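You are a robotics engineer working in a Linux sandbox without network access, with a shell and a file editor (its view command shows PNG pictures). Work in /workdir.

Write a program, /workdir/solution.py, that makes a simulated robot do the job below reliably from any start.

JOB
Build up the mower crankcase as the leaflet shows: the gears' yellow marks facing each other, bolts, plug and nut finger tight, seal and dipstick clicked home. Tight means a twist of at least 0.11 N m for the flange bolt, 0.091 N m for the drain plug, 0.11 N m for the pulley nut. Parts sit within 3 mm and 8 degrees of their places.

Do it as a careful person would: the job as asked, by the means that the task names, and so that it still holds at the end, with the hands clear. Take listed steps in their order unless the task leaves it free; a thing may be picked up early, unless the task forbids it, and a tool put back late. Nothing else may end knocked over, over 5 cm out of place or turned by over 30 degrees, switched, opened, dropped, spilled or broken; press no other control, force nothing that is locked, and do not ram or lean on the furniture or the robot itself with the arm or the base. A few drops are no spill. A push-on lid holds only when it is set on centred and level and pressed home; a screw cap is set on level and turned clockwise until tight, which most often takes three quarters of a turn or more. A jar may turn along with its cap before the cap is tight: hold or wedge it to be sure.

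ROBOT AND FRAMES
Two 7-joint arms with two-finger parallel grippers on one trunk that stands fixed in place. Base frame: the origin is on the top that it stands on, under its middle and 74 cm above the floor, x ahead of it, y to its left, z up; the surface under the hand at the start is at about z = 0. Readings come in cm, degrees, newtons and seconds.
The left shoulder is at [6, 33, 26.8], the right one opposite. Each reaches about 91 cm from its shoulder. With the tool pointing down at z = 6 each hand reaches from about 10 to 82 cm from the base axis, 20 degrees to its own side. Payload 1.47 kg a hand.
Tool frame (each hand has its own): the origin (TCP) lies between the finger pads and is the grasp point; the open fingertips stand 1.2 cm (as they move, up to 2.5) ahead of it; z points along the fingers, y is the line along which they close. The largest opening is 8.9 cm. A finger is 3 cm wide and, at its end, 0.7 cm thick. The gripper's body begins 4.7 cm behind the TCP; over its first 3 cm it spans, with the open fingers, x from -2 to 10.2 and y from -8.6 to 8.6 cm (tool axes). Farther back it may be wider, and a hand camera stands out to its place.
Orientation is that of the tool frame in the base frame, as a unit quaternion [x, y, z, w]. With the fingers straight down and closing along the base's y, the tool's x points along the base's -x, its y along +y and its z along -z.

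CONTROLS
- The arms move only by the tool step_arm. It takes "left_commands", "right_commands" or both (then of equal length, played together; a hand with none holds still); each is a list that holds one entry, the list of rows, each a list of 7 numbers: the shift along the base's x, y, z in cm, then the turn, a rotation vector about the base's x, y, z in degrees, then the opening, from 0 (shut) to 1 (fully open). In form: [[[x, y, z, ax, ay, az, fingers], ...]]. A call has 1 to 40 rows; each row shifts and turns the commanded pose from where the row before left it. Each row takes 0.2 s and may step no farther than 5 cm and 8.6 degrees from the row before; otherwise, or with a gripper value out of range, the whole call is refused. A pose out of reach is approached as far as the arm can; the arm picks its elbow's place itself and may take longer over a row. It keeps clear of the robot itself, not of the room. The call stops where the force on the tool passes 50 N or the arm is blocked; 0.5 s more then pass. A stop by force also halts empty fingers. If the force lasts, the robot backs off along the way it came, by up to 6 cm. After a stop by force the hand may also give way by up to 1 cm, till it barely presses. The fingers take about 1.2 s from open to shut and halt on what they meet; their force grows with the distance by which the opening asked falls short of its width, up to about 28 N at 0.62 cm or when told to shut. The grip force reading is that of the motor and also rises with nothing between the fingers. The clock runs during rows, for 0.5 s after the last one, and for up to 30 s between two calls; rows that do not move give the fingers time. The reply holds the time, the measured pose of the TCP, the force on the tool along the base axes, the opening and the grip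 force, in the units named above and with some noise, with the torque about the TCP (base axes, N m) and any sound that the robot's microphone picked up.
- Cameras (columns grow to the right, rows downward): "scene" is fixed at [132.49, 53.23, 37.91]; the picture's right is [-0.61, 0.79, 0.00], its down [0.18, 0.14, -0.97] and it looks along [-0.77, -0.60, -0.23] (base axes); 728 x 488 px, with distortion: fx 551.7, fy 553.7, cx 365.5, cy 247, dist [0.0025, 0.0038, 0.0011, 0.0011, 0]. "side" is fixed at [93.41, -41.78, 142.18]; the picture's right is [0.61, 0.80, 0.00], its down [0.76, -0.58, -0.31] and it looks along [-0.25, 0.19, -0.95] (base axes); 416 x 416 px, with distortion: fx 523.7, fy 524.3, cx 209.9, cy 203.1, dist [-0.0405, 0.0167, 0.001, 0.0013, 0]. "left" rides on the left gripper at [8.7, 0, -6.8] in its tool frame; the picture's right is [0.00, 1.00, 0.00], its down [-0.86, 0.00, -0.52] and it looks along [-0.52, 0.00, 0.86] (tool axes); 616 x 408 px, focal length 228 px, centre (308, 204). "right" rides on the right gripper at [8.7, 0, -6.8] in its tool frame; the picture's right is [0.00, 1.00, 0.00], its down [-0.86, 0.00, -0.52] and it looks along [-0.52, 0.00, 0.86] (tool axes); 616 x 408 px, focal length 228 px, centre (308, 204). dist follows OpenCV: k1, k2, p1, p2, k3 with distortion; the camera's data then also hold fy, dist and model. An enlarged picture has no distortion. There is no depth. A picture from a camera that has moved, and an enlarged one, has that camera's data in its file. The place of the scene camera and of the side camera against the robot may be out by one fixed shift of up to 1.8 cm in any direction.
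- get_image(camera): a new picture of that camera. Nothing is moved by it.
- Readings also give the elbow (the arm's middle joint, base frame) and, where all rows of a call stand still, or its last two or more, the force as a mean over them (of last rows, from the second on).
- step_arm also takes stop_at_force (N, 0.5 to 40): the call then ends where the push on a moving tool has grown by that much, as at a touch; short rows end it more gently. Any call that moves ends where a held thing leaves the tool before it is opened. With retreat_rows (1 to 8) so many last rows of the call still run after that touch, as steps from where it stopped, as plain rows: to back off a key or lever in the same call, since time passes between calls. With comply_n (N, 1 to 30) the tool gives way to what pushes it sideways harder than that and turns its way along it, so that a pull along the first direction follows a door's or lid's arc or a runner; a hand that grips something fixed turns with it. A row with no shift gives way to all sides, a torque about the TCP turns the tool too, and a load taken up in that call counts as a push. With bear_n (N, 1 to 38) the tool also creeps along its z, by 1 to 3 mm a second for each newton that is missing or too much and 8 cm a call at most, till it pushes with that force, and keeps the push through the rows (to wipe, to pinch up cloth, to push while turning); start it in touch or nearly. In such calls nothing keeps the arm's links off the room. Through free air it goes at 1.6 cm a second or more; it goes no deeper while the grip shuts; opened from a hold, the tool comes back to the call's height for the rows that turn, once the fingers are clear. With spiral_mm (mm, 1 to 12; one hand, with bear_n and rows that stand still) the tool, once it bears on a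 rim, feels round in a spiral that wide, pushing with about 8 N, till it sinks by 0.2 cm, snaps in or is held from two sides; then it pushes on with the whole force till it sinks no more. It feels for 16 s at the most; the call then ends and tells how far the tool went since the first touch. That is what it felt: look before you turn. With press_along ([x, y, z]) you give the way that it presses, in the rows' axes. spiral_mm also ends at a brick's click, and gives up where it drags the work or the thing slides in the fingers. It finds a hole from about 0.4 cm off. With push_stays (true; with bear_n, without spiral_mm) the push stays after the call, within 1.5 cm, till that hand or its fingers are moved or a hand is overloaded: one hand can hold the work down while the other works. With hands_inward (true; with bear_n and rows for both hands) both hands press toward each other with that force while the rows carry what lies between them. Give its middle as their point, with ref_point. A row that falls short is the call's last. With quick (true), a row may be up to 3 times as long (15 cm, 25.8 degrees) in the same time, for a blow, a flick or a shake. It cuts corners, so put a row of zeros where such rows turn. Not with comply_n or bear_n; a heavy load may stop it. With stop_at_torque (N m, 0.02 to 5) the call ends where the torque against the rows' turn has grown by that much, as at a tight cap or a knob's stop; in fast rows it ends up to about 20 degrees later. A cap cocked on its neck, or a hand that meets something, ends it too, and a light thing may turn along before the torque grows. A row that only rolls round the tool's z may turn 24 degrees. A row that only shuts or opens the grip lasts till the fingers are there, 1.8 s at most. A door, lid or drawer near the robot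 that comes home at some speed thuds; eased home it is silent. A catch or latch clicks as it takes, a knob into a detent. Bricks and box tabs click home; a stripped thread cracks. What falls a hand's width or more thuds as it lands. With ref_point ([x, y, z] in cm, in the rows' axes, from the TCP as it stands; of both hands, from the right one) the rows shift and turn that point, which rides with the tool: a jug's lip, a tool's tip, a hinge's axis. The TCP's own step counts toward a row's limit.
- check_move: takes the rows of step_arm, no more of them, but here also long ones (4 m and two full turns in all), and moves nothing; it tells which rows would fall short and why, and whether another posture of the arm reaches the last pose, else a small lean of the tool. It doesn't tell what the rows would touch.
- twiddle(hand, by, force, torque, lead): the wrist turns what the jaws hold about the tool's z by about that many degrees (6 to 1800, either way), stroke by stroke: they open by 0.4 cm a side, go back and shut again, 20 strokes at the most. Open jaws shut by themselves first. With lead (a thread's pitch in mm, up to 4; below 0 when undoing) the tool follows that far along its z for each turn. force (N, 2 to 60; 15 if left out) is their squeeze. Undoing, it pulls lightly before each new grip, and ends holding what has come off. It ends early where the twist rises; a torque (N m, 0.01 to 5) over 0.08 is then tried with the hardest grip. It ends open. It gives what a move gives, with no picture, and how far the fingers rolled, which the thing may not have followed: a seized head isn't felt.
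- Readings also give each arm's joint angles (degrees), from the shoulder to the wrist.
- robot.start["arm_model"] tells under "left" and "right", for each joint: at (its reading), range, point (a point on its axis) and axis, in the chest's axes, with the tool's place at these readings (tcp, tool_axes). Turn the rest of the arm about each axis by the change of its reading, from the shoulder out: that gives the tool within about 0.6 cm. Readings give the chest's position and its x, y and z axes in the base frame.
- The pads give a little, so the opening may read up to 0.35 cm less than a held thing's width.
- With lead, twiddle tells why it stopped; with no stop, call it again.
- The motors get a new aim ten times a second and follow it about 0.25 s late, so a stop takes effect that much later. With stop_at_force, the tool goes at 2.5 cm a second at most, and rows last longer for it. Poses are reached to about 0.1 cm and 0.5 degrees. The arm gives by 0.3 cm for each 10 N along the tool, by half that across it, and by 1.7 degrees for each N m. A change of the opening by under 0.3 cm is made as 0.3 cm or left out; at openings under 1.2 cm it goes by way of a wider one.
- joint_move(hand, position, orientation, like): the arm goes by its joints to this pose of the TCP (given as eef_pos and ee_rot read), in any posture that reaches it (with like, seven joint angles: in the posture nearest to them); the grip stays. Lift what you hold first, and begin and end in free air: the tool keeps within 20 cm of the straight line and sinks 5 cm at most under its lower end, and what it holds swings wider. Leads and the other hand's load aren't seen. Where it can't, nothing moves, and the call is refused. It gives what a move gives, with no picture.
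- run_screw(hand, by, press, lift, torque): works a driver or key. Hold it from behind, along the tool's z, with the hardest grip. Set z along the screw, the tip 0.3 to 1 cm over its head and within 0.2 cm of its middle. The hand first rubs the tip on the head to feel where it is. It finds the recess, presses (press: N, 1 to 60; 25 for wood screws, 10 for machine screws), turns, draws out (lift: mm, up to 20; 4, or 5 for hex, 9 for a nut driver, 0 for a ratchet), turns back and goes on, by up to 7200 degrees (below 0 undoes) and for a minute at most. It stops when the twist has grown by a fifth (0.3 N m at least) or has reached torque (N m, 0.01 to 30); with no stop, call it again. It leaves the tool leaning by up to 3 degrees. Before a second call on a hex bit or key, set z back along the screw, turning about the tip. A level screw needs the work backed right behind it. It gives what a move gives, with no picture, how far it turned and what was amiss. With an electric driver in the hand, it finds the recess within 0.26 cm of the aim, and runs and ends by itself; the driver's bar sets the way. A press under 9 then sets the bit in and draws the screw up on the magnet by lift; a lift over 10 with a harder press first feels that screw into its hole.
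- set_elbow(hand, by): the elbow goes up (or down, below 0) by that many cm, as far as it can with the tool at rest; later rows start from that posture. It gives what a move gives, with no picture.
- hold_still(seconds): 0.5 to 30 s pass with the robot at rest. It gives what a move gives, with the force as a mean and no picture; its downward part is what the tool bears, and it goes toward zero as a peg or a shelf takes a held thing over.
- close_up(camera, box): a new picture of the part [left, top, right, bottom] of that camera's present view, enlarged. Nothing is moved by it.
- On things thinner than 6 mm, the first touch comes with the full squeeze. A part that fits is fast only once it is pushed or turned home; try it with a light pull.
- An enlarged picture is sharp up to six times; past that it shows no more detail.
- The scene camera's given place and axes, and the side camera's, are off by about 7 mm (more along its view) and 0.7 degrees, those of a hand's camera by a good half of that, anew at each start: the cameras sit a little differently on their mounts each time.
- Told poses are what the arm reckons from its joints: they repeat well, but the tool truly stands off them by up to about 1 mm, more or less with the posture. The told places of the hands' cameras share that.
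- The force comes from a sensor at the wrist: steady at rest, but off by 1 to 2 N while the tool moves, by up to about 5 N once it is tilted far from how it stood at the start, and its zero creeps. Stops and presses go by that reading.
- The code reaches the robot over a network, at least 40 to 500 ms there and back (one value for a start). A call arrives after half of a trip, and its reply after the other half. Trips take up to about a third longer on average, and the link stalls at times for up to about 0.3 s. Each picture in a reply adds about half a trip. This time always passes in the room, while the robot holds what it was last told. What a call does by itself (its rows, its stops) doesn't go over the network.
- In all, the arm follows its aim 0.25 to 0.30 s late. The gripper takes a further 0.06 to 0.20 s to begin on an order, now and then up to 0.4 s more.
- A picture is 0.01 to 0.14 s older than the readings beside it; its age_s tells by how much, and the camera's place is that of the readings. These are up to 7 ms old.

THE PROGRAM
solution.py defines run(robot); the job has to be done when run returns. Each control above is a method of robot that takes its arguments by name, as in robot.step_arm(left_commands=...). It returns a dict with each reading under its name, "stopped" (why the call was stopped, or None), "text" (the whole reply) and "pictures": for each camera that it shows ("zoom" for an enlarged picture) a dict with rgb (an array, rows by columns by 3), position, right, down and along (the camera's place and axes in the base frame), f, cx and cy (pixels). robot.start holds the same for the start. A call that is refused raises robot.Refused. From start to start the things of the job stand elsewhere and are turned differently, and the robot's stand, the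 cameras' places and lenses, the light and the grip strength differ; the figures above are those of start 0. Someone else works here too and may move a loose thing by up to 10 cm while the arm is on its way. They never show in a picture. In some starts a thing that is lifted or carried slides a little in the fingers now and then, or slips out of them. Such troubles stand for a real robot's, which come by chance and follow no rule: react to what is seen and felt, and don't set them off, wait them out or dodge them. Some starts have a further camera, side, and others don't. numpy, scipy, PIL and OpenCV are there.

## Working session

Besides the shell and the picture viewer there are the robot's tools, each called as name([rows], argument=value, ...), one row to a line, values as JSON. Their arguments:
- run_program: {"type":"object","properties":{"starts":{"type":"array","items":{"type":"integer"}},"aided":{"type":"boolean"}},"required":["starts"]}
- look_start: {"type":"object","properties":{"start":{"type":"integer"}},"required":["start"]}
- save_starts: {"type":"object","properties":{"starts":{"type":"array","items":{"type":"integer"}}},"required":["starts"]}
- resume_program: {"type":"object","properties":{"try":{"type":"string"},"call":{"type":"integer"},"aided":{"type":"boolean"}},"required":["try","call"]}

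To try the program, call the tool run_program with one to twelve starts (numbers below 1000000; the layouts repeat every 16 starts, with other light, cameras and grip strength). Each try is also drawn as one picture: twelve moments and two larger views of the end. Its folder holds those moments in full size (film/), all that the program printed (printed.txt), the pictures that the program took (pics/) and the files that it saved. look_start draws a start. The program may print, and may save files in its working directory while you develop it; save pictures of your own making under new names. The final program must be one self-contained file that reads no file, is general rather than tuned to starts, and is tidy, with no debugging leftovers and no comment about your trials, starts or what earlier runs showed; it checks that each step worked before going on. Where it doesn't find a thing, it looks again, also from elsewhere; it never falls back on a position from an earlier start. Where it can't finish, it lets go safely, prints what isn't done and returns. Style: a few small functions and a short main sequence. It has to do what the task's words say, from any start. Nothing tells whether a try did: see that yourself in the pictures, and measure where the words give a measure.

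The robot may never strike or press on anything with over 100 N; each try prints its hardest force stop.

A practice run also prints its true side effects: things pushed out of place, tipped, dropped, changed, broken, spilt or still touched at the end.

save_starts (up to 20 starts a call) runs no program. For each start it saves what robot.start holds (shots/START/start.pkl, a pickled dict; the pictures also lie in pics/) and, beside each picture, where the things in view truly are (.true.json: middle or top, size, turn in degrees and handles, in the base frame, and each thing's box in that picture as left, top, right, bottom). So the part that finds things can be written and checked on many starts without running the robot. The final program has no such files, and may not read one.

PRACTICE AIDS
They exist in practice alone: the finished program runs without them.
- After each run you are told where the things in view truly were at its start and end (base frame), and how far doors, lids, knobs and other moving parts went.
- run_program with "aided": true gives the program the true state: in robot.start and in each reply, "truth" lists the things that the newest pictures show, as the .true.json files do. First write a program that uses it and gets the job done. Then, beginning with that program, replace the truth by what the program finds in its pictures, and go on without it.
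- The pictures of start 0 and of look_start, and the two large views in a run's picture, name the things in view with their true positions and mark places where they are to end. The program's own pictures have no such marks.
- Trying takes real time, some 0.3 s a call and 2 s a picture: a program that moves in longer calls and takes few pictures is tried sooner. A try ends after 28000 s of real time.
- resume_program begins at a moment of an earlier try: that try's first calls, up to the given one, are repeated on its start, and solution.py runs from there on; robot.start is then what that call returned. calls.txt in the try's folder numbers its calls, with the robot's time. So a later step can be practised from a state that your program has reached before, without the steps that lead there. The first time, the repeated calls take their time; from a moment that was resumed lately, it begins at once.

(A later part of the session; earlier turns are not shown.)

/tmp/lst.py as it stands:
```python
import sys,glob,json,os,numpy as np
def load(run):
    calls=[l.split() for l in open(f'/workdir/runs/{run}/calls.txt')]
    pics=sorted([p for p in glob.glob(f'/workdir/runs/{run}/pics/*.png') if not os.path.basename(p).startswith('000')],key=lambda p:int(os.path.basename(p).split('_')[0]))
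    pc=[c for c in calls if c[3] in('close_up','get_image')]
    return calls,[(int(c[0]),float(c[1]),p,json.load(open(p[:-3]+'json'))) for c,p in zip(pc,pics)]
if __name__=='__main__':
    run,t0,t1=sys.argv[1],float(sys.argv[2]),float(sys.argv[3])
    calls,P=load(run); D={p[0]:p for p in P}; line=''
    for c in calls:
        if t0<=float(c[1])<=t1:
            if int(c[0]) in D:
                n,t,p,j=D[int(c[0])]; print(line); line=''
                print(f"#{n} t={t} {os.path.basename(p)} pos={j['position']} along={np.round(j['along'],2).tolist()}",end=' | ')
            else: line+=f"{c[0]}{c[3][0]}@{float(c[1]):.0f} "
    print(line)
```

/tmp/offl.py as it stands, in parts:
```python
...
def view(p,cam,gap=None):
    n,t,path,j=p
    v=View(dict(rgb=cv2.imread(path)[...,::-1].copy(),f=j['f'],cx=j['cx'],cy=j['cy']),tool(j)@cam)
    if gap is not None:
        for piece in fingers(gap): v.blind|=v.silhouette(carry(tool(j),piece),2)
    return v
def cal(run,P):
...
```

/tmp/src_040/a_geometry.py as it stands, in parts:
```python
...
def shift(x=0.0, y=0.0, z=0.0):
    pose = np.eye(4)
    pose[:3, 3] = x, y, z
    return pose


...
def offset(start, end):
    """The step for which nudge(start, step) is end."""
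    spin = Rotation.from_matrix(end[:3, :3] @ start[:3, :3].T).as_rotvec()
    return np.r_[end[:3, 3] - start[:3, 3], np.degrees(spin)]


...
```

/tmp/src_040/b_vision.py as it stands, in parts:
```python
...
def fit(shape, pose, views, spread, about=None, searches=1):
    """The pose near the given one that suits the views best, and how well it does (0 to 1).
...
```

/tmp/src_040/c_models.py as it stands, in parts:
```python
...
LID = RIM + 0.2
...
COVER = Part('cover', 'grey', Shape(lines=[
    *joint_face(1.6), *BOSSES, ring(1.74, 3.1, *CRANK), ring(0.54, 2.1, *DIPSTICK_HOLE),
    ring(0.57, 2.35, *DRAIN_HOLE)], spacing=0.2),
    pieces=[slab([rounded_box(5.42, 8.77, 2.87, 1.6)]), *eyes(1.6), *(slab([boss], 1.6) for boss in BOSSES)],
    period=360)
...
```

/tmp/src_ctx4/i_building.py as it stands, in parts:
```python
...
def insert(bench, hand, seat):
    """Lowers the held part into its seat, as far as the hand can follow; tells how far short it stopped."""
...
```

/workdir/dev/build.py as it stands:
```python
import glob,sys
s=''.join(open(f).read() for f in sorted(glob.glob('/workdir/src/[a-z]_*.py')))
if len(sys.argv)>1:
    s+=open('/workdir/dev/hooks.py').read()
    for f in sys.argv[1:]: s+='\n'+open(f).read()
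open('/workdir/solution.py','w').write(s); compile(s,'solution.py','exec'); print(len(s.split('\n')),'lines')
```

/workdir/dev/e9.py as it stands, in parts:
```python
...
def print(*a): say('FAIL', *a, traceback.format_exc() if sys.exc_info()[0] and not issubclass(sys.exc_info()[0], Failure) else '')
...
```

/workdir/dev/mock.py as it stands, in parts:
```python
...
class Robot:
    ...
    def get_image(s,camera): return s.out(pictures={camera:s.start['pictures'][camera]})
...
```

```bash
cd /workdir; python3 /tmp/lst.py 041_start113 2060 2160 | cut -c1-200; cat > /tmp/cp2.py <<'E'
import sys; sys.path.insert(0,'/tmp')
from offl import *
run=sys.argv[1]; t0,t1=map(float,sys.argv[2:4])
calls,P=lst.load(run); C=cal(run,P)
for p in P:
    if t0<=p[1]<=t1:
        res=[]
        for k,(cam,case,_) in enumerate(C):
            v=view(p,cam,2)
            try:
                f,s=fit(COVER.shape,case@shift(z=LID),[v],(.2,.2,.01,0,0,1),searches=2)
                res.append((round(s,2),k,np.round(offset(case@shift(z=LID),f)[[0,1,5]],2).tolist()))
            except Exception as e: pass
        print('  ',int(p[1]),os.path.basename(p[2])[:-9],res,flush=True)
E
python3 /tmp/cp2.py 041_start113 2060 2260
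```

```text
999s@2062 1000j@2064 1001s@2065 
#1002 t=2064.9 1068_zoom.png pos=[47.97, 9.96, 38.82] along=[-0.28, 0.0, -0.96] | 1003j@2068 1004j@2070 1005s@2071 
#1006 t=2071.3 1072_zoom.png pos=[59.78, 12.64, 17.78] along=[0.18, 0.32, -0.93] | 1007s@2073 1008s@2074 1009s@2075 
#1010 t=2075.1 1076_zoom.png pos=[55.2, 4.69, 17.78] along=[0.26, 0.45, -0.86] | 1011s@2079 1012s@2080 1013j@2082 1014j@2084 1015s@2086 
#1016 t=2085.9 1082_zoom.png pos=[70.12, 11.34, 11.73] along=[-0.68, 0.05, -0.73] | 1017s@2088 1018s@2091 1019s@2093 
#1020 t=2092.9 1086_zoom.png pos=[69.22, 11.42, 12.33] along=[-0.68, 0.04, -0.73] | 1021s@2095 1022j@2098 1023j@2100 1024s@2102 1025s@2103 1026j@2105 1027s@2106 1028s@2109 1029s@2110 1030s@2112 1031s@
#1037 t=2122.4 1104_zoom.png pos=[48.95, -16.89, 16.29] along=[-0.36, 0.0, -0.93] | 1038j@2124 1039s@2125 
#1040 t=2125.2 1107_zoom.png pos=[58.1, -16.81, 16.32] along=[-0.51, -0.0, -0.86] | 1041s@2128 1042s@2129 1043s@2130 
#1044 t=2130.3 1111_zoom.png pos=[59.29, -16.79, 13.89] along=[-0.51, -0.0, -0.86] | 1045s@2133 1046s@2134 1047s@2137 
#1048 t=2136.8 1115_zoom.png pos=[59.24, -16.77, 14.45] along=[-0.51, -0.0, -0.86] | 1049j@2139 1050s@2140 1051s@2142 1052j@2145 1053s@2146 
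#1054 t=2146.3 1121_zoom.png pos=[44.52, -20.75, 16.72] along=[0.0, 0.97, -0.24] | 1055s@2148 
#1056 t=2148.3 1123_zoom.png pos=[43.87, 8.01, 21.42] along=[0.03, -0.97, -0.24] | 1057s@2149 1058s@2151 1059s@2153 1060s@2154 1061s@2156 1062s@2157 
#1063 t=2157.5 1130_zoom.png pos=[43.79, 8.11, 21.25] along=[0.03, -0.97, -0.24] | 
   2064 1068 [(0.77, 0, [-0.0, -0.0, 0.04]), (0.77, 1, [-0.26, -0.62, -0.12])]
   2071 1072 [(0.0, 0, [0.0, 0.0, 0.0]), (0.8, 1, [0.11, -0.15, -0.58])]
   2075 1076 [(0.8, 0, [0.17, 0.0, 0.15]), (0.79, 1, [-0.42, -0.0, 0.03])]
   2085 1082 [(0.0, 0, [0.0, 0.0, 0.0]), (0.0, 1, [0.0, 0.0, 0.0])]
   2092 1086 [(0.0, 0, [0.0, 0.0, 0.0]), (0.0, 1, [0.0, 0.0, 0.0])]
   2122 1104 [(0.0, 0, [0.0, 0.0, 0.0]), (0.0, 1, [0.0, 0.0, 0.0])]
   2125 1107 [(0.0, 0, [0.0, 0.0, 0.0]), (0.0, 1, [0.0, 0.0, 0.0])]
   2130 1111 [(0.0, 0, [0.0, 0.0, 0.0]), (0.0, 1, [0.0, 0.0, 0.0])]
   2136 1115 [(0.0, 0, [0.0, 0.0, 0.0]), (0.0, 1, [0.0, 0.0, 0.0])]
   2146 1121 [(0.74, 0, [0.27, 0.32, 2.01]), (0.75, 1, [-0.37, 0.3, 2.07])]
   2148 1123 [(0.0, 0, [0.0, 0.0, 0.0]), (0.0, 1, [0.0, 0.0, 0.0])]
   2157 1130 [(0.0, 0, [0.0, 0.0, 0.0]), (0.0, 1, [0.0, 0.0, 0.0])]
   2166 1135 [(0.55, 0, [-0.4, 0.22, 2.21]), (0.35, 1, [-0.43, -0.18, 1.9])]
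   2166 1136 [(0.58, 0, [-0.39, 0.22, 2.21]), (0.41, 1, [-0.43, -0.17, 1.95])]
   2180 1141 [(0.64, 0, [-0.41, 0.2, 1.87]), (0.44, 1, [-0.26, -0.19, 1.4])]
   2188 1147 [(0.58, 0, [-0.34, 0.16, 2.02]), (0.4, 1, [-0.46, 0.08, 1.72])]
   2193 1151 [(0.58, 0, [-0.36, 0.23, 1.9]), (0.28, 1, [-0.33, 0.16, 1.06])]
   2211 1161 [(0.6, 0, [-0.36, 0.2, 2.16]), (0.6, 1, [-0.55, -0.38, 2.0])]
   2214 1164 [(0.63, 0, [-0.42, 0.15, 2.08]), (0.62, 1, [-0.61, -0.4, 1.87])]
   2246 1179 [(0.6, 0, [-0.31, 0.18, 2.18]), (0.6, 1, [-0.5, -0.4, 2.01])]
   2249 1182 [(0.62, 0, [-0.37, 0.16, 2.15]), (0.62, 1, [-0.56, -0.39, 1.93])]
   2254 1187 [(0.74, 0, [-0.3, 0.17, 2.13]), (0.74, 1, [-0.55, -0.45, 1.97])]
   2258 1190 [(0.0, 0, [0.0, 0.0, 0.0]), (0.0, 1, [0.0, 0.0, 0.0])]
```

```bash
cd /workdir; python3 /tmp/mos.py 3 500 041_start113:1072,1076,1082,1086,1104,1121; python3 - <<'E'
import cv2,numpy as np
im=cv2.imread('/tmp/m.png'); cv2.imwrite('/tmp/m.png',np.vstack([im[i*500:i*500+336] for i in range(2)]))
E
sed -n 1015,1040p runs/041_start113/calls.txt | tr '\n' ';'; sed -n 1,118p src/e_hand.py
```

```text
1015 2085.7 s step_arm;1016 2085.9 s close_up;1017 2088.5 s step_arm;1018 2090.6 s step_arm;1019 2092.7 s step_arm;1020 2092.9 s close_up;1021 2095.4 s step_arm;1022 2098.3 s joint_move;1023 2100.4 s joint_move;1024 2102.1 s step_arm;1025 2103.0 s step_arm;1026 2104.9 s joint_move;1027 2106.2 s step_arm;1028 2108.9 s step_arm;1029 2110.2 s step_arm;1030 2111.8 s step_arm;1031 2112.9 s step_arm;1032 2115.5 s joint_move;1033 2118.0 s joint_move;1034 2119.1 s step_arm;1035 2121.1 s joint_move;1036 2122.2 s step_arm;1037 2122.4 s close_up;1038 2123.9 s joint_move;1039 2125.0 s step_arm;1040 2125.2 s close_up;

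# ---------------------------------------------------------------- hands and the room they need

FULL_GAP = 8.88


class Failure(Exception):
    """A step did not work; the message tells what was seen or felt."""


class Slip(Failure):
    """A part has left the fingers on its way."""


class Refusal(Failure):
    """The robot has refused a call."""


class OutOfSight(Failure):
    """No camera can be brought to see a place."""


def fingertip(gap):
    """How far the fingertips stand ahead of the TCP at this opening."""
    return 5.5 * np.sqrt(1 - ((gap - 1.79) / 11) ** 2) - 3.0


def skin(x, y, z, spacing):
    """Points on the faces of the box with these ranges."""
    axes = [np.linspace(low, high, int(np.ceil(abs(high - low) / spacing)) + 1) for low, high in (x, y, z)]
    grid = np.stack(np.meshgrid(*axes, indexing='ij'), -1)
    outer = np.ones(grid.shape[:3], bool)
    outer[1:-1, 1:-1, 1:-1] = False
    return grid[outer]


PAD = np.vstack([skin((-1.25, 1.25), (0, 0.7), (-0.3, 0), 0.3), skin((-1.55, 1.55), (0, 0.7), (-3.9, -0.3), 0.35)])
FINGER = [PAD, skin((-0.9, 0.9), (0.7, 1.15), (-3.9, -0.9), 0.5), skin((-1.5, 1.5), (0.1, 1.7), (-5.2, -3.9), 0.6),
          skin((-1.5, 1.5), (0.1, 3.4), (-6.0, -5.2), 0.7), skin((-1.0, 1.0), (0.1, 4.4), (-8.0, -6.0), 0.8)]
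BODY = np.vstack([skin((-2.3, 3.6), (-5.3, 5.3), (-8, -4.6), 0.8), skin((-6, 5), (-5.3, 5.3), (-28, -7.8), 1.5),
                  skin((7.5, 12), (-2.6, 2.6), (-11, -5.8), 1.0)])


def fingers(gap):
    """The pieces of both fingers, as points in the tool's frame."""
    return [(piece + [0, gap / 2, fingertip(gap)]) * [1, side, 1] for side in (1, -1) for piece in FINGER]


def gripper(*gaps):
    return np.vstack([BODY, *(piece for gap in gaps for piece in fingers(gap))])


class Relief:
    """Height of whatever stands at each spot round the case."""
    CELL, CORNER = 0.1, np.array([-45, -75])

    def __init__(self, case):
        self.to_case = inv(case)
        x, y = np.mgrid[:800, :1500] * self.CELL + self.CORNER[:, None, None]
        self.height = np.clip((LEAFLET_FRONT + 1 - case[0, 3] - x) * 2.5, 0, 30) * (np.abs(y + case[1, 3]) < 28)
        self.height = self.height.astype('f4')
        for box in FITTINGS + CASE_BOXES[2:3]:
            self.add(box_corners(*box))
        self.add(rounded_box(5.42, 8.77, 2.87, RIM))
        self.add(rounded_box(4.7, 8.05, 2.15, 6.0), replace=True)
        self.add(box_corners(-3, CRANK[1], 2, 0.7, 7.0))
        for centre, steps in [*[(hole, [(1.1, RIM)]) for hole in BOLT_HOLES + DOWEL_HOLES],
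                              (CRANK, [(3.2, 7.0), *CRANK_STEPS]), (GOVERNOR_PIN, [(0.8, 7.6), (0.3, 10.25)])]:
            for radius, top in steps:
                self.add(ring(radius, top, *centre))

    def add(self, points, replace=False):
        """Raises the convex hull of the points (in the case's frame) to the highest of them."""
        cells = np.int32((points[:, 1::-1] - self.CORNER[::-1]) / self.CELL + 0.5)
        (left, top), (right, bottom) = cells.min(0).clip(0), cells.max(0).clip(0) + 1
        height = self.height[top:bottom, left:right]
        inside = cv2.fillConvexPoly(np.zeros(height.shape, 'u1'), cv2.convexHull(cells - np.int32([left, top])), 1) > 0
        height[inside] = np.maximum(height[inside] * (not replace), points[:, 2].max())

    def with_parts(self, things):
        """A copy in which these things stand too."""
        relief = copy.copy(self)
        relief.height = self.height.copy()
        for thing in things:
            for piece in thing.part.pieces:
                relief.add(carry(self.to_case @ thing.pose, piece))
        return relief

    def above(self, points):
        """How high each of the points (in the base frame) is above what stands there."""
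        x, y, z = np.moveaxis(carry(self.to_case, points) - [*self.CORNER, 0], -1, 0)
        return z - self.height[np.int32(x / self.CELL + 0.5).clip(0, 799), np.int32(y / self.CELL + 0.5).clip(0, 1499)]

    def clearance(self, pose, points):
        return self.above(carry(pose, points)).min()

    def leeway(self, pose, points):
        """How far, up to 0.8, the points at this pose may stray sideways and stay clear; below 0 if they touch."""
        free, points = -1, carry(pose, points)
        for reach in (0, 0.1, 0.2, 0.35, 0.55, 0.8):
            if any(self.above(points + reach * way).min() < 0.05 for way in (X, Y, -X, -Y)):
                break
            free = reach
        return free

    def hidden(self, thing, eye):
        """The share of the thing's upper half that cannot be seen from eye."""
        tops = thing.points[thing.points[:, 2] > thing.middle[2]][::3]
        return (self.above(np.linspace(tops, eye[None], 60)[3:]) < 0).any(0).mean()

    def grown(self, margin):
        """A copy in which everything is wider by this margin, or narrower if it is below 0."""
        relief, kernel = copy.copy(self), np.ones((2 * round(abs(margin) / self.CELL) + 1,) * 2)
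        relief.height = (cv2.dilate if margin > 0 else cv2.erode)(self.height, kernel)
        return relief
```

View /tmp/m.png

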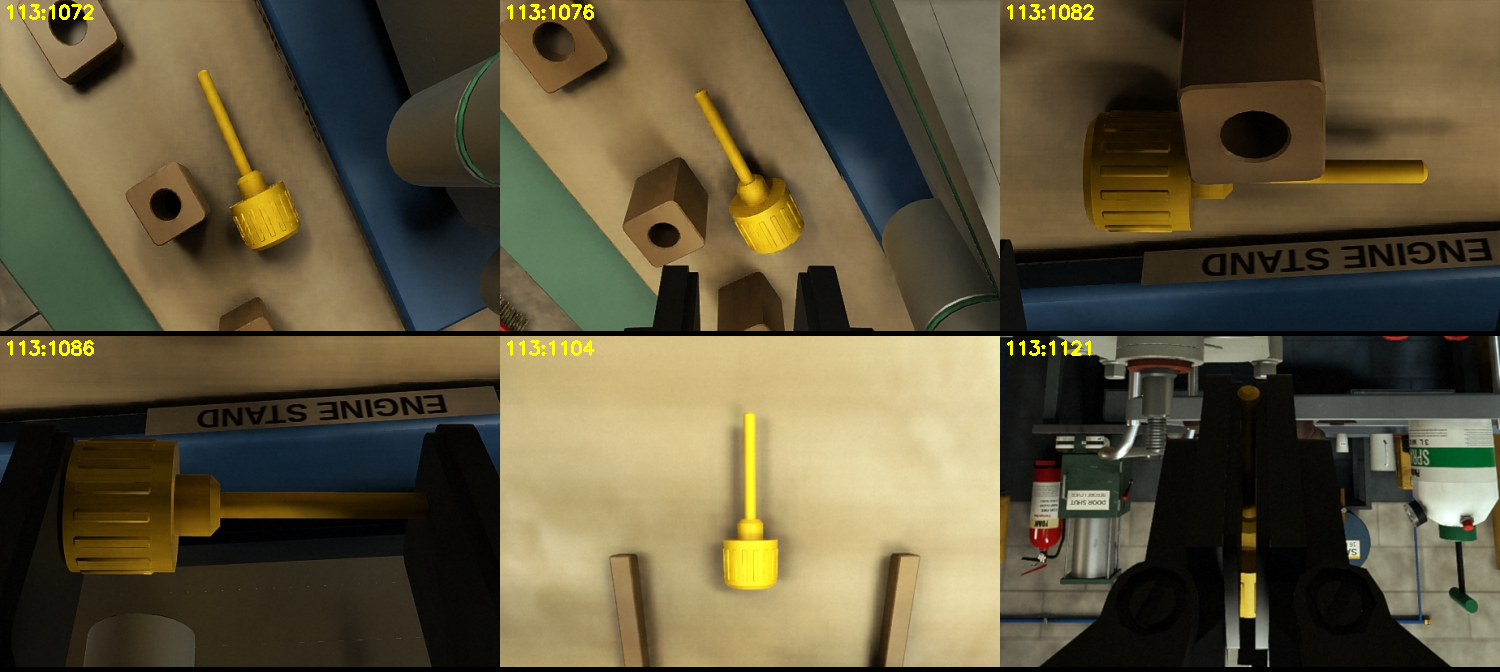

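```bash
cd /workdir; cat > solution.py <<'E'
def run(robot):
    print(robot.start['text'][:1500])
    r = robot.get_image(camera='scene')
    print([(t.get('name'), t.get('middle'), t.get('turn')) for t in r.get('truth', []) if 'cover' in t.get('name', '')])
    raise SystemError('partial test only')
E
```

```text
(no output)
```

resume_program(try="041_start113", call=1012, aided=true)

```text
start 113: the program crashed; ended at 2081 s after 1 calls; force stops 1, the hardest at 51 N; side effects: en gasket broken; picture: runs/042_start113/film.png
truly, at the start (base frame, cm): crank gear middle [63.2, -25.5, 1.9], turned 104.0 degrees; camshaft middle [59.0, -15.0, 4.2], turned 90.0 degrees; governor gear middle [63.2, -6.7, 1.7], turned -109.0 degrees; governor spool middle [46.0, -29.5, 1.9], turned 19.0 degrees; thrust washer middle [54.5, -6.5, 2.0], turned 90.0 degrees; crank bearing middle [55.0, -30.8, 1.6], turned -136.0 degrees; dowel pin middle [67.8, 4.1, 0.5], turned 95.0 degrees; dowel pin middle [62.3, 6.0, 2.2], turned 90.0 degrees; case gasket middle [41.5, -17.5, 2.1], turned 90.0 degrees; sump cover middle [41.5, 37.4, 2.6], turned 90.0 degrees; drive pulley middle [51.8, 53.2, 1.6], turned 85.0 degrees; pulley washer middle [54.5, 43.0, 2.1], turned 90.0 degrees; flange bolt middle [65.8, 15.8, 1.3], turned -5.0 degrees; flange bolt middle [34.6, 21.1, 1.7], turned -111.0 degrees; flange bolt middle [38.1, 24.7, 1.7], turned 171.0 degrees; flange bolt middle [65.8, 22.1, 1.2], turned -23.0 degrees
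truly, at the end (base frame, cm): crank gear middle [49.2, 8.4, 8.5], turned 93.0 degrees; camshaft middle [48.9, 13.8, 7.9], turned 92.0 degrees; governor gear middle [49.3, 4.8, 8.3], turned 138.0 degrees; governor spool middle [49.3, 4.8, 9.9], turned -40.0 degrees; thrust washer middle [49.1, 8.4, 9.5], turned 121.0 degrees; crank bearing middle [49.2, 8.4, 10.2], turned -103.0 degrees; dowel pin middle [54.9, 14.5, 9.7], turned -53.0 degrees; dowel pin middle [43.2, 6.0, 9.7], turned 77.0 degrees; case gasket middle [49.1, 10.3, 9.6], turned 93.0 degrees; sump cover middle [49.1, 10.2, 11.2], turned 93.0 degrees; drive pulley middle [51.8, 53.2, 1.5], turned 85.0 degrees; pulley washer middle [54.5, 43.0, 2.1], turned 90.0 degrees; flange bolt middle [44.4, 1.6, 10.6], turned 21.0 degrees; flange bolt middle [54.5, 2.0, 10.6], turned 20.0 degrees; flange bolt middle [43.6, 18.5, 10.6], turned 18.0 degrees; flange bolt middle [53.8, 18.9, 10.6], turned -26.0 degrees
time_s: 2081.1
left_eef_pos: [59.7, 12.27, 14.76]
left_ee_rot: [-0.501, 0.866, 0.001, 0.0]
left_ft_force: [0.0, -0.5, 0.0]
left_ft_torque: [0.07, 0.02, 0.02]
left_finger_gap: 6.72
left_gripper_force: 0.1
left_joint angles: [20.3, 24.6, 1.0, 97.8, -0.5, 57.7, -98.4]
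left_elbow: [21.88, 26.99, 51.31]
right_eef_pos: [44.02, -47.93, 29.92]
right_ee_rot: [1.0, 0.0, -0.001, -0.002]
right_ft_force: [0.1, 0.1, -0.6]
right_ft_torque: [-0.02, 0.04, 0.0]
right_finger_gap: 2.56
right_gripper_force: 0.1
right_joint angles: [-19.1, -13.5, -2.2, 119.3, -0.4, 74.4, -21.1]
right_elbow: [4.3, -32.58, 56.5]
left joints allow a turn about the tool's z of: [80.0, -310.0]
chest position: [-0.0, -0.0, 26.81]
chest axes: [[1.0, 0.0, 0.0], [0.0, 1.0, 0.0], [0.0, 0.0, 1.0]]
stops so far: 1, the hardest at 51 N
[('sump cover', None, None)]
Traceback (most recent call last):
  File "solution.py", line 5, in run
    raise SystemError('partial test only')
SystemError: partial test only
```

```bash
cd /workdir; python3 dev/build.py; diff solution.py /tmp/final_040.py && echo same; sort -k2 -n /tmp/mem.log | tail -3; free -m; grep -n "\.grip(" src/*.py; echo; grep -n "case" src/d_search.py src/i_gasket.py | cut -c1-170
```

```text
2110 lines
same
19:34:23 2550 1436 4 3 375 4 3 310 4 3 328 4 3 319 4 3 330 4 3 311 4 3 349 4 3 318
19:08:23 2551 1435 4 3 375 4 3 315 4 3 328 4 3 312 4 3 330 4 3 317 4 3 349 4 3 317
19:09:23 2554 1433 4 3 375 4 3 315 4 3 328 4 3 312 4 3 330 4 3 317 4 3 349 4 3 321
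               total        used        free      shared  buff/cache   available
Mem:            3987         329        3722          13         119        3658
Swap:              0           0           0
src/f_bench.py:108:        hand.grip(2)
src/h_handling.py:22:    hand.grip(width - 0.4 if thing.part is SEAL else 0)
src/h_handling.py:25:        hand.grip(gap + 1)
src/h_handling.py:32:    hand.grip(hand.gap + spare)
src/h_handling.py:52:    hand.grip(opening)
src/h_handling.py:101:    taker.grip(grasp.width + 2)
src/h_handling.py:213:    hand.grip(0)
src/i_gasket.py:58:    hand.grip(HOOK_GAP)
src/i_gasket.py:118:    hand.grip(HOOK_GAP if hand.gap > 0.5 else 2 * HOOK_GAP)
src/j_building.py:176:        hand.grip(gap)
src/j_building.py:192:        hand.grip(opening)
src/j_building.py:207:    hand.grip(0)

src/d_search.py:26:    def on_case(self):
src/d_search.py:43:        return (self is not other and self.part not in (GASKET, COVER) and self.on_case == other.on_case
src/d_search.py:54:def calibrate(views, case):
src/d_search.py:55:    """The camera's true place on the hand, the case's pose and the error left, in pixels."""
src/d_search.py:57:    seen = [view.project(carry(fit(CASE, case, [view], (.8, .8, .8, .5, .5, .5), searches=2)[0], points))
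src/d_search.py:63:        placed = carry(nudge(case, np.r_[x[6:8], 0, 0, 0, x[8]]), points)
src/d_search.py:67:    return nudge(CAMERA, x[:6]), nudge(case, np.r_[x[6:8], 0, 0, 0, x[8]]), errors(x).std()
src/d_search.py:95:    wooden = ((tint > (-0.1, -0.2)) & (tint < (0.2, 0.07))).all(-1) & on_board(view.case, view.plane(BOARD))
src/d_search.py:108:def on_board(case, points):
src/d_search.py:109:    return (np.abs(carry(inv(case), points)[..., :2]) < FITTINGS[0][2:4]).all(-1)
src/d_search.py:174:def candidates(part, views, mask, case, *likely):
src/d_search.py:182:        floor = BOARD * on_board(case, view.ray(np.argwhere(patch).mean(0)[::-1], BOARD + half))
src/d_search.py:230:def free_colours(view, case, known):
src/d_search.py:231:    """The colour masks without the case, the known things and what lies beyond the table."""
src/d_search.py:235:        free &= ~view.silhouette(carry(case, box_corners(*box)), 2)
src/d_search.py:240:    masks['green'] &= on_board(case, view.plane(BOARD))
src/d_search.py:244:def inventory(views, case, wanted, earlier):
src/d_search.py:256:        masks = [free_colours(view, case, things) for view in views]
src/d_search.py:259:                for thing in candidates(part, [view], mask[part.colour] & area, case)]
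src/d_search.py:265:        for pixels, _, radius in patches(view, free_colours(view, case, things)['steel']):
src/i_gasket.py:16:    return downward(carry(bench.case, (-7, 0, 28)), 180, 15)
src/i_gasket.py:20:    """The shift and turn, in the case's frame, from the dowels' holes to their tops as the watcher sees them."""
src/i_gasket.py:24:        pose = watcher.case @ inv(bench.case) @ seat.occupant.pose
src/i_gasket.py:27:        tops.append(carry(inv(watcher.case) @ (seen if score > 0.4 else pose), DOWEL.height * Z))
src/i_gasket.py:50:        cost = min(strain(hand, shift(z=1) @ pose @ edge_grip(end, roll)) for pose in seat.poses(hand.case))
src/i_gasket.py:78:    tool = watcher.case @ inv(hand.case) @ hand.pose
src/i_gasket.py:105:    pose = min(seat.poses(hand.case @ bench.dowels),
```

```bash
cd /workdir; cat src/i_gasket.py; cat dev/e9.py dev/fp.py | head -120; cat dev/x2.py
```

```text
# ---------------------------------------------------------------- the gasket, which may only be held by its faces

HOOK_PITCH, HOOK_GAP = 36, 1.0
EYES = np.c_[DOWEL_HOLES, [0, 0]]


def edge_grip(end, roll, pitch=0, gap=0.2):
    """The tool, in the gasket's frame, with its lower pad at the lower edge of an end band."""
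    return (turn(Z, end) @ shift(y=-8.77) @ turn(X, -90 - pitch)
            @ shift(0, -gap / 2, 0.45 - fingertip(gap)) @ turn(Z, roll))


def watching_post(bench):
    return downward(carry(bench.case, (-7, 0, 28)), 180, 15)


def sight_dowels(bench, watcher):
    """The shift and turn, in the case's frame, from the dowels' holes to their tops as the watcher sees them."""
    bench.bring(watcher, watching_post(bench))
    tops = []
    for seat in (seat for seat in SEATS if seat.part is DOWEL):
        pose = watcher.case @ inv(bench.case) @ seat.occupant.pose
        view = watcher.look(carry(pose, DOWEL.points), 1)
        seen, score = fit(seat.shape, pose, [view], (.12, .12, .02, 0, 0, 0), searches=2)
        tops.append(carry(inv(watcher.case) @ (seen if score > 0.4 else pose), DOWEL.height * Z))
    return shift(*np.mean(tops, 0)[:2]) @ turn(Z, heading(tops[1] - tops[0]) - heading(EYES[1] - EYES[0]))


def hook(hand, hooked, inward):
    """Feels for the board, slides the lower finger under the band and shuts on its faces."""
    hand.feel(shift(*0.4 * Z - 1.2 * inward) @ hooked)
    hand.feel(shift(*-0.2 * Z - 1.2 * inward) @ hooked, 0.1, 3)
    for _ in range(3):
        higher = hand.pose[2, 3] + 0.09 - hooked[2, 3]
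        if hand.feel(shift(*higher * Z + (0.18 - 1.4 * higher) * inward) @ hooked, 0.3) < 0.2:
            break
    hand.opening = 0
    hand.rows([np.r_[-0.07 * Z, 0, 0, 0]] * 3 + [np.zeros(6)] * 2)


def take_gasket(bench, seat):
    """Takes the gasket by an end that stands free and lifts it level."""
    thing, options = bench.find(GASKET), []
    relief = bench.relief(thing)
    for hand, end, roll in itertools.product(bench.hands, (0, 180), (0, 180)):
        hooked = thing.pose @ edge_grip(end, roll, HOOK_PITCH, HOOK_GAP)
        room = relief.leeway(shift(z=0.15) @ hooked, gripper(HOOK_GAP))
        cost = min(strain(hand, shift(z=1) @ pose @ edge_grip(end, roll)) for pose in seat.poses(hand.case))
        if room >= 0.2:
            options.append((cost + strain(hand, hooked) - room - 0.2 * hooked[0, 0], hand, end, roll))
    cost, hand, end, roll = min(options, key=lambda option: option[0], default=(np.inf, None, 0, 0))
    if cost == np.inf:
        raise Failure('no finger gets under the gasket')
    bench.dowels = sight_dowels(bench, bench.other(hand))
    inward = (thing.pose @ turn(Z, end))[:3, 1] * [1, 1, 0]
    hand.grip(HOOK_GAP)
    bench.bring(hand, shift(*3 * Z - 1.5 * inward) @ thing.pose @ edge_grip(end, roll, HOOK_PITCH, HOOK_GAP))
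    confirm(hand, thing)
    hook(hand, thing.pose @ edge_grip(end, roll, HOOK_PITCH, HOOK_GAP), inward)
    hand.go(shift(z=6) @ thing.pose @ edge_grip(end, roll), 0.4)
    if hand.gap < 0.08:
        raise Failure('the fingers missed the gasket')
    hand.load, hand.source = Thing(GASKET, inv(edge_grip(end, roll))), thing.pose
    bench.loose.remove(thing)
    return hand


def greenness(pose, view):
    """The share of the gasket's band that looks green if it lies at this pose."""
    band = carry(pose, dotted(rounded_box(5.06, 8.41, 2.5, 0.2), 0.3)[:, :3])
    return view.sample(np.float32(colours(view)['green']), view.project(band[view.shows(band)])[None]).mean()


def watch(hand, watcher):
    """Finds how the gasket lies in the fingers with the other hand's camera."""
    tool = watcher.case @ inv(hand.case) @ hand.pose
    view = watcher.look(carry(tool, hand.load.points), 1.5)
    fits = [fit(GASKET.shape, tool @ hand.load.pose, [view], (size, .05, size, 1, 6 * size, .5), tool, 2)
            for size in (0.15, 0.4, 0.8)]
    fits.append(fit(GASKET.shape, tool @ hand.load.pose, [view], (.1, .05, .1, 5, 1, 2), tool, 2))
    pose, score = max(fits, key=lambda found: found[1] + greenness(found[0], view))
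    if score > 0.35 and greenness(pose, view) > 0.6:
        hand.load = Thing(GASKET, inv(tool) @ pose, score)


def thread(hand, watcher, pose):
    """Centres the gasket's eyes just over the dowels and lowers it, far end first; tells whether both went through."""
    for count, height in enumerate((2.2, 1.9, 1.8, 1.8, 1.8)):
        watch(hand, watcher)
        if count > 1 and norm((carry(hand.held, EYES) - carry(pose, EYES))[:, :2]).max() < 0.06:
            break
        hand.feel(shift(z=height) @ pose @ inv(hand.load.pose), 0.3, 4)
    for height, lean in ((1.1, 0), (0.47, 2.5)):
        goal = nudge(pose, np.r_[height * Z, lean * np.cross(Z, hand.pose[:3, 2])])
        hand.feel(goal @ inv(hand.load.pose), 0.15, 4)
    watch(hand, watcher)
    return carry(hand.held, EYES)[:, 2].max() < RIM + 1.25


def lay_gasket(bench, hand, seat):
    """Threads the gasket on the dowels and draws the lower finger out from under it."""
    watcher = bench.other(hand)
    pose = min(seat.poses(hand.case @ bench.dowels),
               key=lambda pose: strain(hand, shift(z=1) @ pose @ inv(hand.load.pose)))
    tool = pose @ inv(hand.load.pose)
    bench.bring(hand, shift(z=seat.top + 1.5 - RIM) @ tool)
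    seat.served = True
    hand.feel(shift(z=2.6) @ tool)
    watcher.travel(watching_post(bench), bench.relief())
    for tries_left in (2, 1, 0):
        if thread(hand, watcher, pose) or not tries_left:
            break
        hand.rise(1.8, 0.3)
    hand.load, hand.opening = None, HOOK_GAP
    hand.rows([np.r_[0.1 * Z, 0, 0, 0]] * 4)
    hand.grip(HOOK_GAP if hand.gap > 0.5 else 2 * HOOK_GAP)
    hand.back_off(4)
    bench.park(watcher)
_examine, _lower, _press, _lay, _shove, _fallen, _survey, _detour, _regrip = examine, lower, press, lay_down, shove, Bench.fallen, Bench.survey, Bench.detour, regrip
def examine(bench, seat):
    t = _examine(bench, seat)
    say(' EXAMINE', seat.part.name, t and (show(inv(bench.case) @ shift(*-bench.case[:3, :3] @ seat.place) @ t.pose), round(float(t.score), 2), 'misfit', round(float(misfit(bench, seat, t)), 2), seat.fast))
    return t
def lower(hand, seat, lowest):
    say(' LOWER from', show(hand.held), 'to', round(lowest, 2)); r = _lower(hand, seat, lowest); say(' LOWERED', r, show(hand.held)); return r
def press(bench, seat, thing, force):
    say(' PRESS', force); _press(bench, seat, thing, force); say(' PRESSED', seat.fast)
def regrip(bench, seat, thing):
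    say(' REGRIP'); return _regrip(bench, seat, thing)
def lay_down(bench, hand):
    say(' LAY DOWN', hand.load.part.name); return _lay(bench, hand)
def shove(bench, thing, hand, start, end):
    say(' SHOVE', thing.part.name, show(thing.pose), 'tool', show(start), 'by', (end - start)[:2, 3]); _shove(bench, thing, hand, start, end); say(' SHOVED', show(thing.pose))
def fallen(self, part):
    r = _fallen(self, part); say(' FALLEN', part.name, r and carry(inv(self.case), r.pose[:3, 3])); return r
def survey(self, *a):
    _survey(self, *a); say(' SURVEY', ' '.join(f"{t.part.name[:8]}{'?' * t.vague}{carry(inv(self.case), t.middle)[:2].round().astype(int).tolist()}" for t in self.loose).replace(', ', ','))
def detour(self, hand, goal, relief):
    r = _detour(self, hand, goal, relief)
    if r: say('  detour', [carry(inv(self.case) @ p, hand.load.middle).round(1).tolist() for p in [hand.aim, *r, goal]])
    return r
Bench.fallen, Bench.survey, Bench.detour = fallen, survey, detour
def print(*a): say('FAIL', *a, traceback.format_exc() if sys.exc_info()[0] and not issubclass(sys.exc_info()[0], Failure) else '')
def run(robot):
    say('layout', layout(robot)); b = Bench(robot); bad = []; COUNT['layout'] = layout(robot); COUNT['bench'] = b
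    try:
        b.get_bearings(); b.survey()
    except Exception:
        say(traceback.format_exc()); _print(traceback.format_exc()[-300:]); return
    for k, seat in enumerate(SEATS[:COUNT.get('until', 20)]):
        COUNT['step'] = k
        say('STEP', k, seat.part.name, 'call', COUNT['call'], 't', b.hands[0].readings['time_s'])
        keep(kind='state', step=k, call=COUNT['call'], case=b.case, hands=[(h.camera, h.case, h.wood, h.aim, h.opening) for h in b.hands],
             things=[[(t.part.name, t.pose, t.score, t.vague) for t in g] for g in (b.loose, b.built)])
        try:
            install(b, seat)
            if seat.part is GOVERNOR_GEAR: install(b, SEATS[1])
        except Exception as e:
            say('GAVE UP', traceback.format_exc() if not isinstance(e, Failure) else e); bad.append(k)
            if len(bad) > 2: break
            try: recover(b)
            except Exception: say('FAIL2', traceback.format_exc()); break
    _print('bad', bad, 'last', k)
    retire(b)
    say('END t', b.hands[0].readings['time_s'], 'wall', time.time() - COUNT['wall'], 'cpu', time.process_time())
FP={0: [50.7, 9.1, 29.3, 34.6, -30.6, 33.4], 1: [35.9, 15.7, 35.5, 37.3, -11.8, 32.1], 2: [37.2, 12.2, 33.6, 35.3, -16.9, 35.6], 3: [43.0, 17.0, 30.3, 35.0, -17.5, 35.6], 4: [36.0, 15.3, 31.5, 35.8, -16.0, 35.9], 5: [38.6, 6.7, 35.2, 32.6, -21.8, 37.2], 6: [33.6, 20.1, 37.9, 36.5, -14.4, 34.2], 7: [41.2, 21.0, 32.4, 36.5, -14.2, 31.7], 8: [37.6, 10.9, 34.2, 37.7, -26.8, 35.0], 9: [38.4, 7.9, 32.8, 36.9, -27.9, 36.8], 10: [40.2, 22.9, 28.6, 38.0, -9.4, 36.5], 11: [42.6, 18.0, 29.0, 35.9, -15.8, 37.3], 12: [40.5, 22.5, 30.8, 55.0, -33.1, 30.8], 13: [37.3, 12.1, 34.4, 37.1, -12.7, 38.0], 14: [31.8, 4.4, 38.6, 41.4, -34.3, 30.9], 15: [46.2, 2.3, 32.8, 37.0, -27.8, 33.2]}
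def layout(robot): return min(FP,key=lambda k:norm(np.array(FP[k])-np.r_[robot.start['left_eef_pos'],robot.start['right_eef_pos']]))
def truth(hand, word):
    r = hand.call('get_image', camera=hand.name)
    return [(t['centre'], t['tilt'] if 'tilt' in t else 0, t.get('foot_top_z')) for t in r.get('truth', []) if word in t['name'] and t['centre'][2] > 8]
_ex2 = examine
def examine(bench, seat):
    t = _ex2(bench, seat); h = min(bench.hands, key=lambda h: abs(h.aim[1, 3]))
    _print(seat.part.name, h.readings['time_s'], t and (lean_of(bench, seat, t).round(2)[:2], round(t.pose[2, 3] - seat.place[2], 2)), truth(h, seat.part.name)); return t
_st = straighten
def straighten(*a): _print(' straighten'); say(' STRAIGHTEN'); _st(*a)
_pr2 = press
def press(*a): _print(' press', a[-1]); _pr2(*a)
_watch, _thread, _sd, _hook = watch, thread, sight_dowels, hook
def watch(hand, watcher):
    _watch(hand, watcher)
    say(' WATCH', show(inv(hand.case) @ hand.held), round(float(hand.load.score), 2), 'in hand', offset(COUNT.setdefault('g0', hand.load.pose), hand.load.pose).round(2),
        'eyes', carry(inv(hand.case) @ hand.held, EYES).round(3).tolist(), 'gap', hand.gap)
def thread(hand, watcher, pose):
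    say(' THREAD to', carry(inv(hand.case) @ pose, EYES).round(3).tolist()); r = _thread(hand, watcher, pose); say(' THREADED', r); _print(' threaded', r, carry(hand.held, EYES)[:, 2].round(2), hand.reading('ft_force')); return r
def sight_dowels(bench, watcher):
    r = _sd(bench, watcher); say(' DOWELS', carry(r, EYES).round(3).tolist(), [carry(inv(bench.case) @ s.occupant.pose, 2.4 * Z).round(3).tolist() for s in SEATS[6:8]]); return r
def hook(hand, hooked, inward):
    say(' HOOK', show(hooked)); _hook(hand, hooked, inward); say(' HOOKED gap', hand.gap, offset(hooked, hand.pose).round(2)); _print(' hooked', hand.gap)
def steps(b, ks):
    for k in ks:
        COUNT['step'] = k; say('STEP', k, SEATS[k].part.name, 'call', COUNT['call'], 't', b.hands[0].readings['time_s'])
        try: install(b, SEATS[k])
        except Failure as e: _print('gave up', e); return
```

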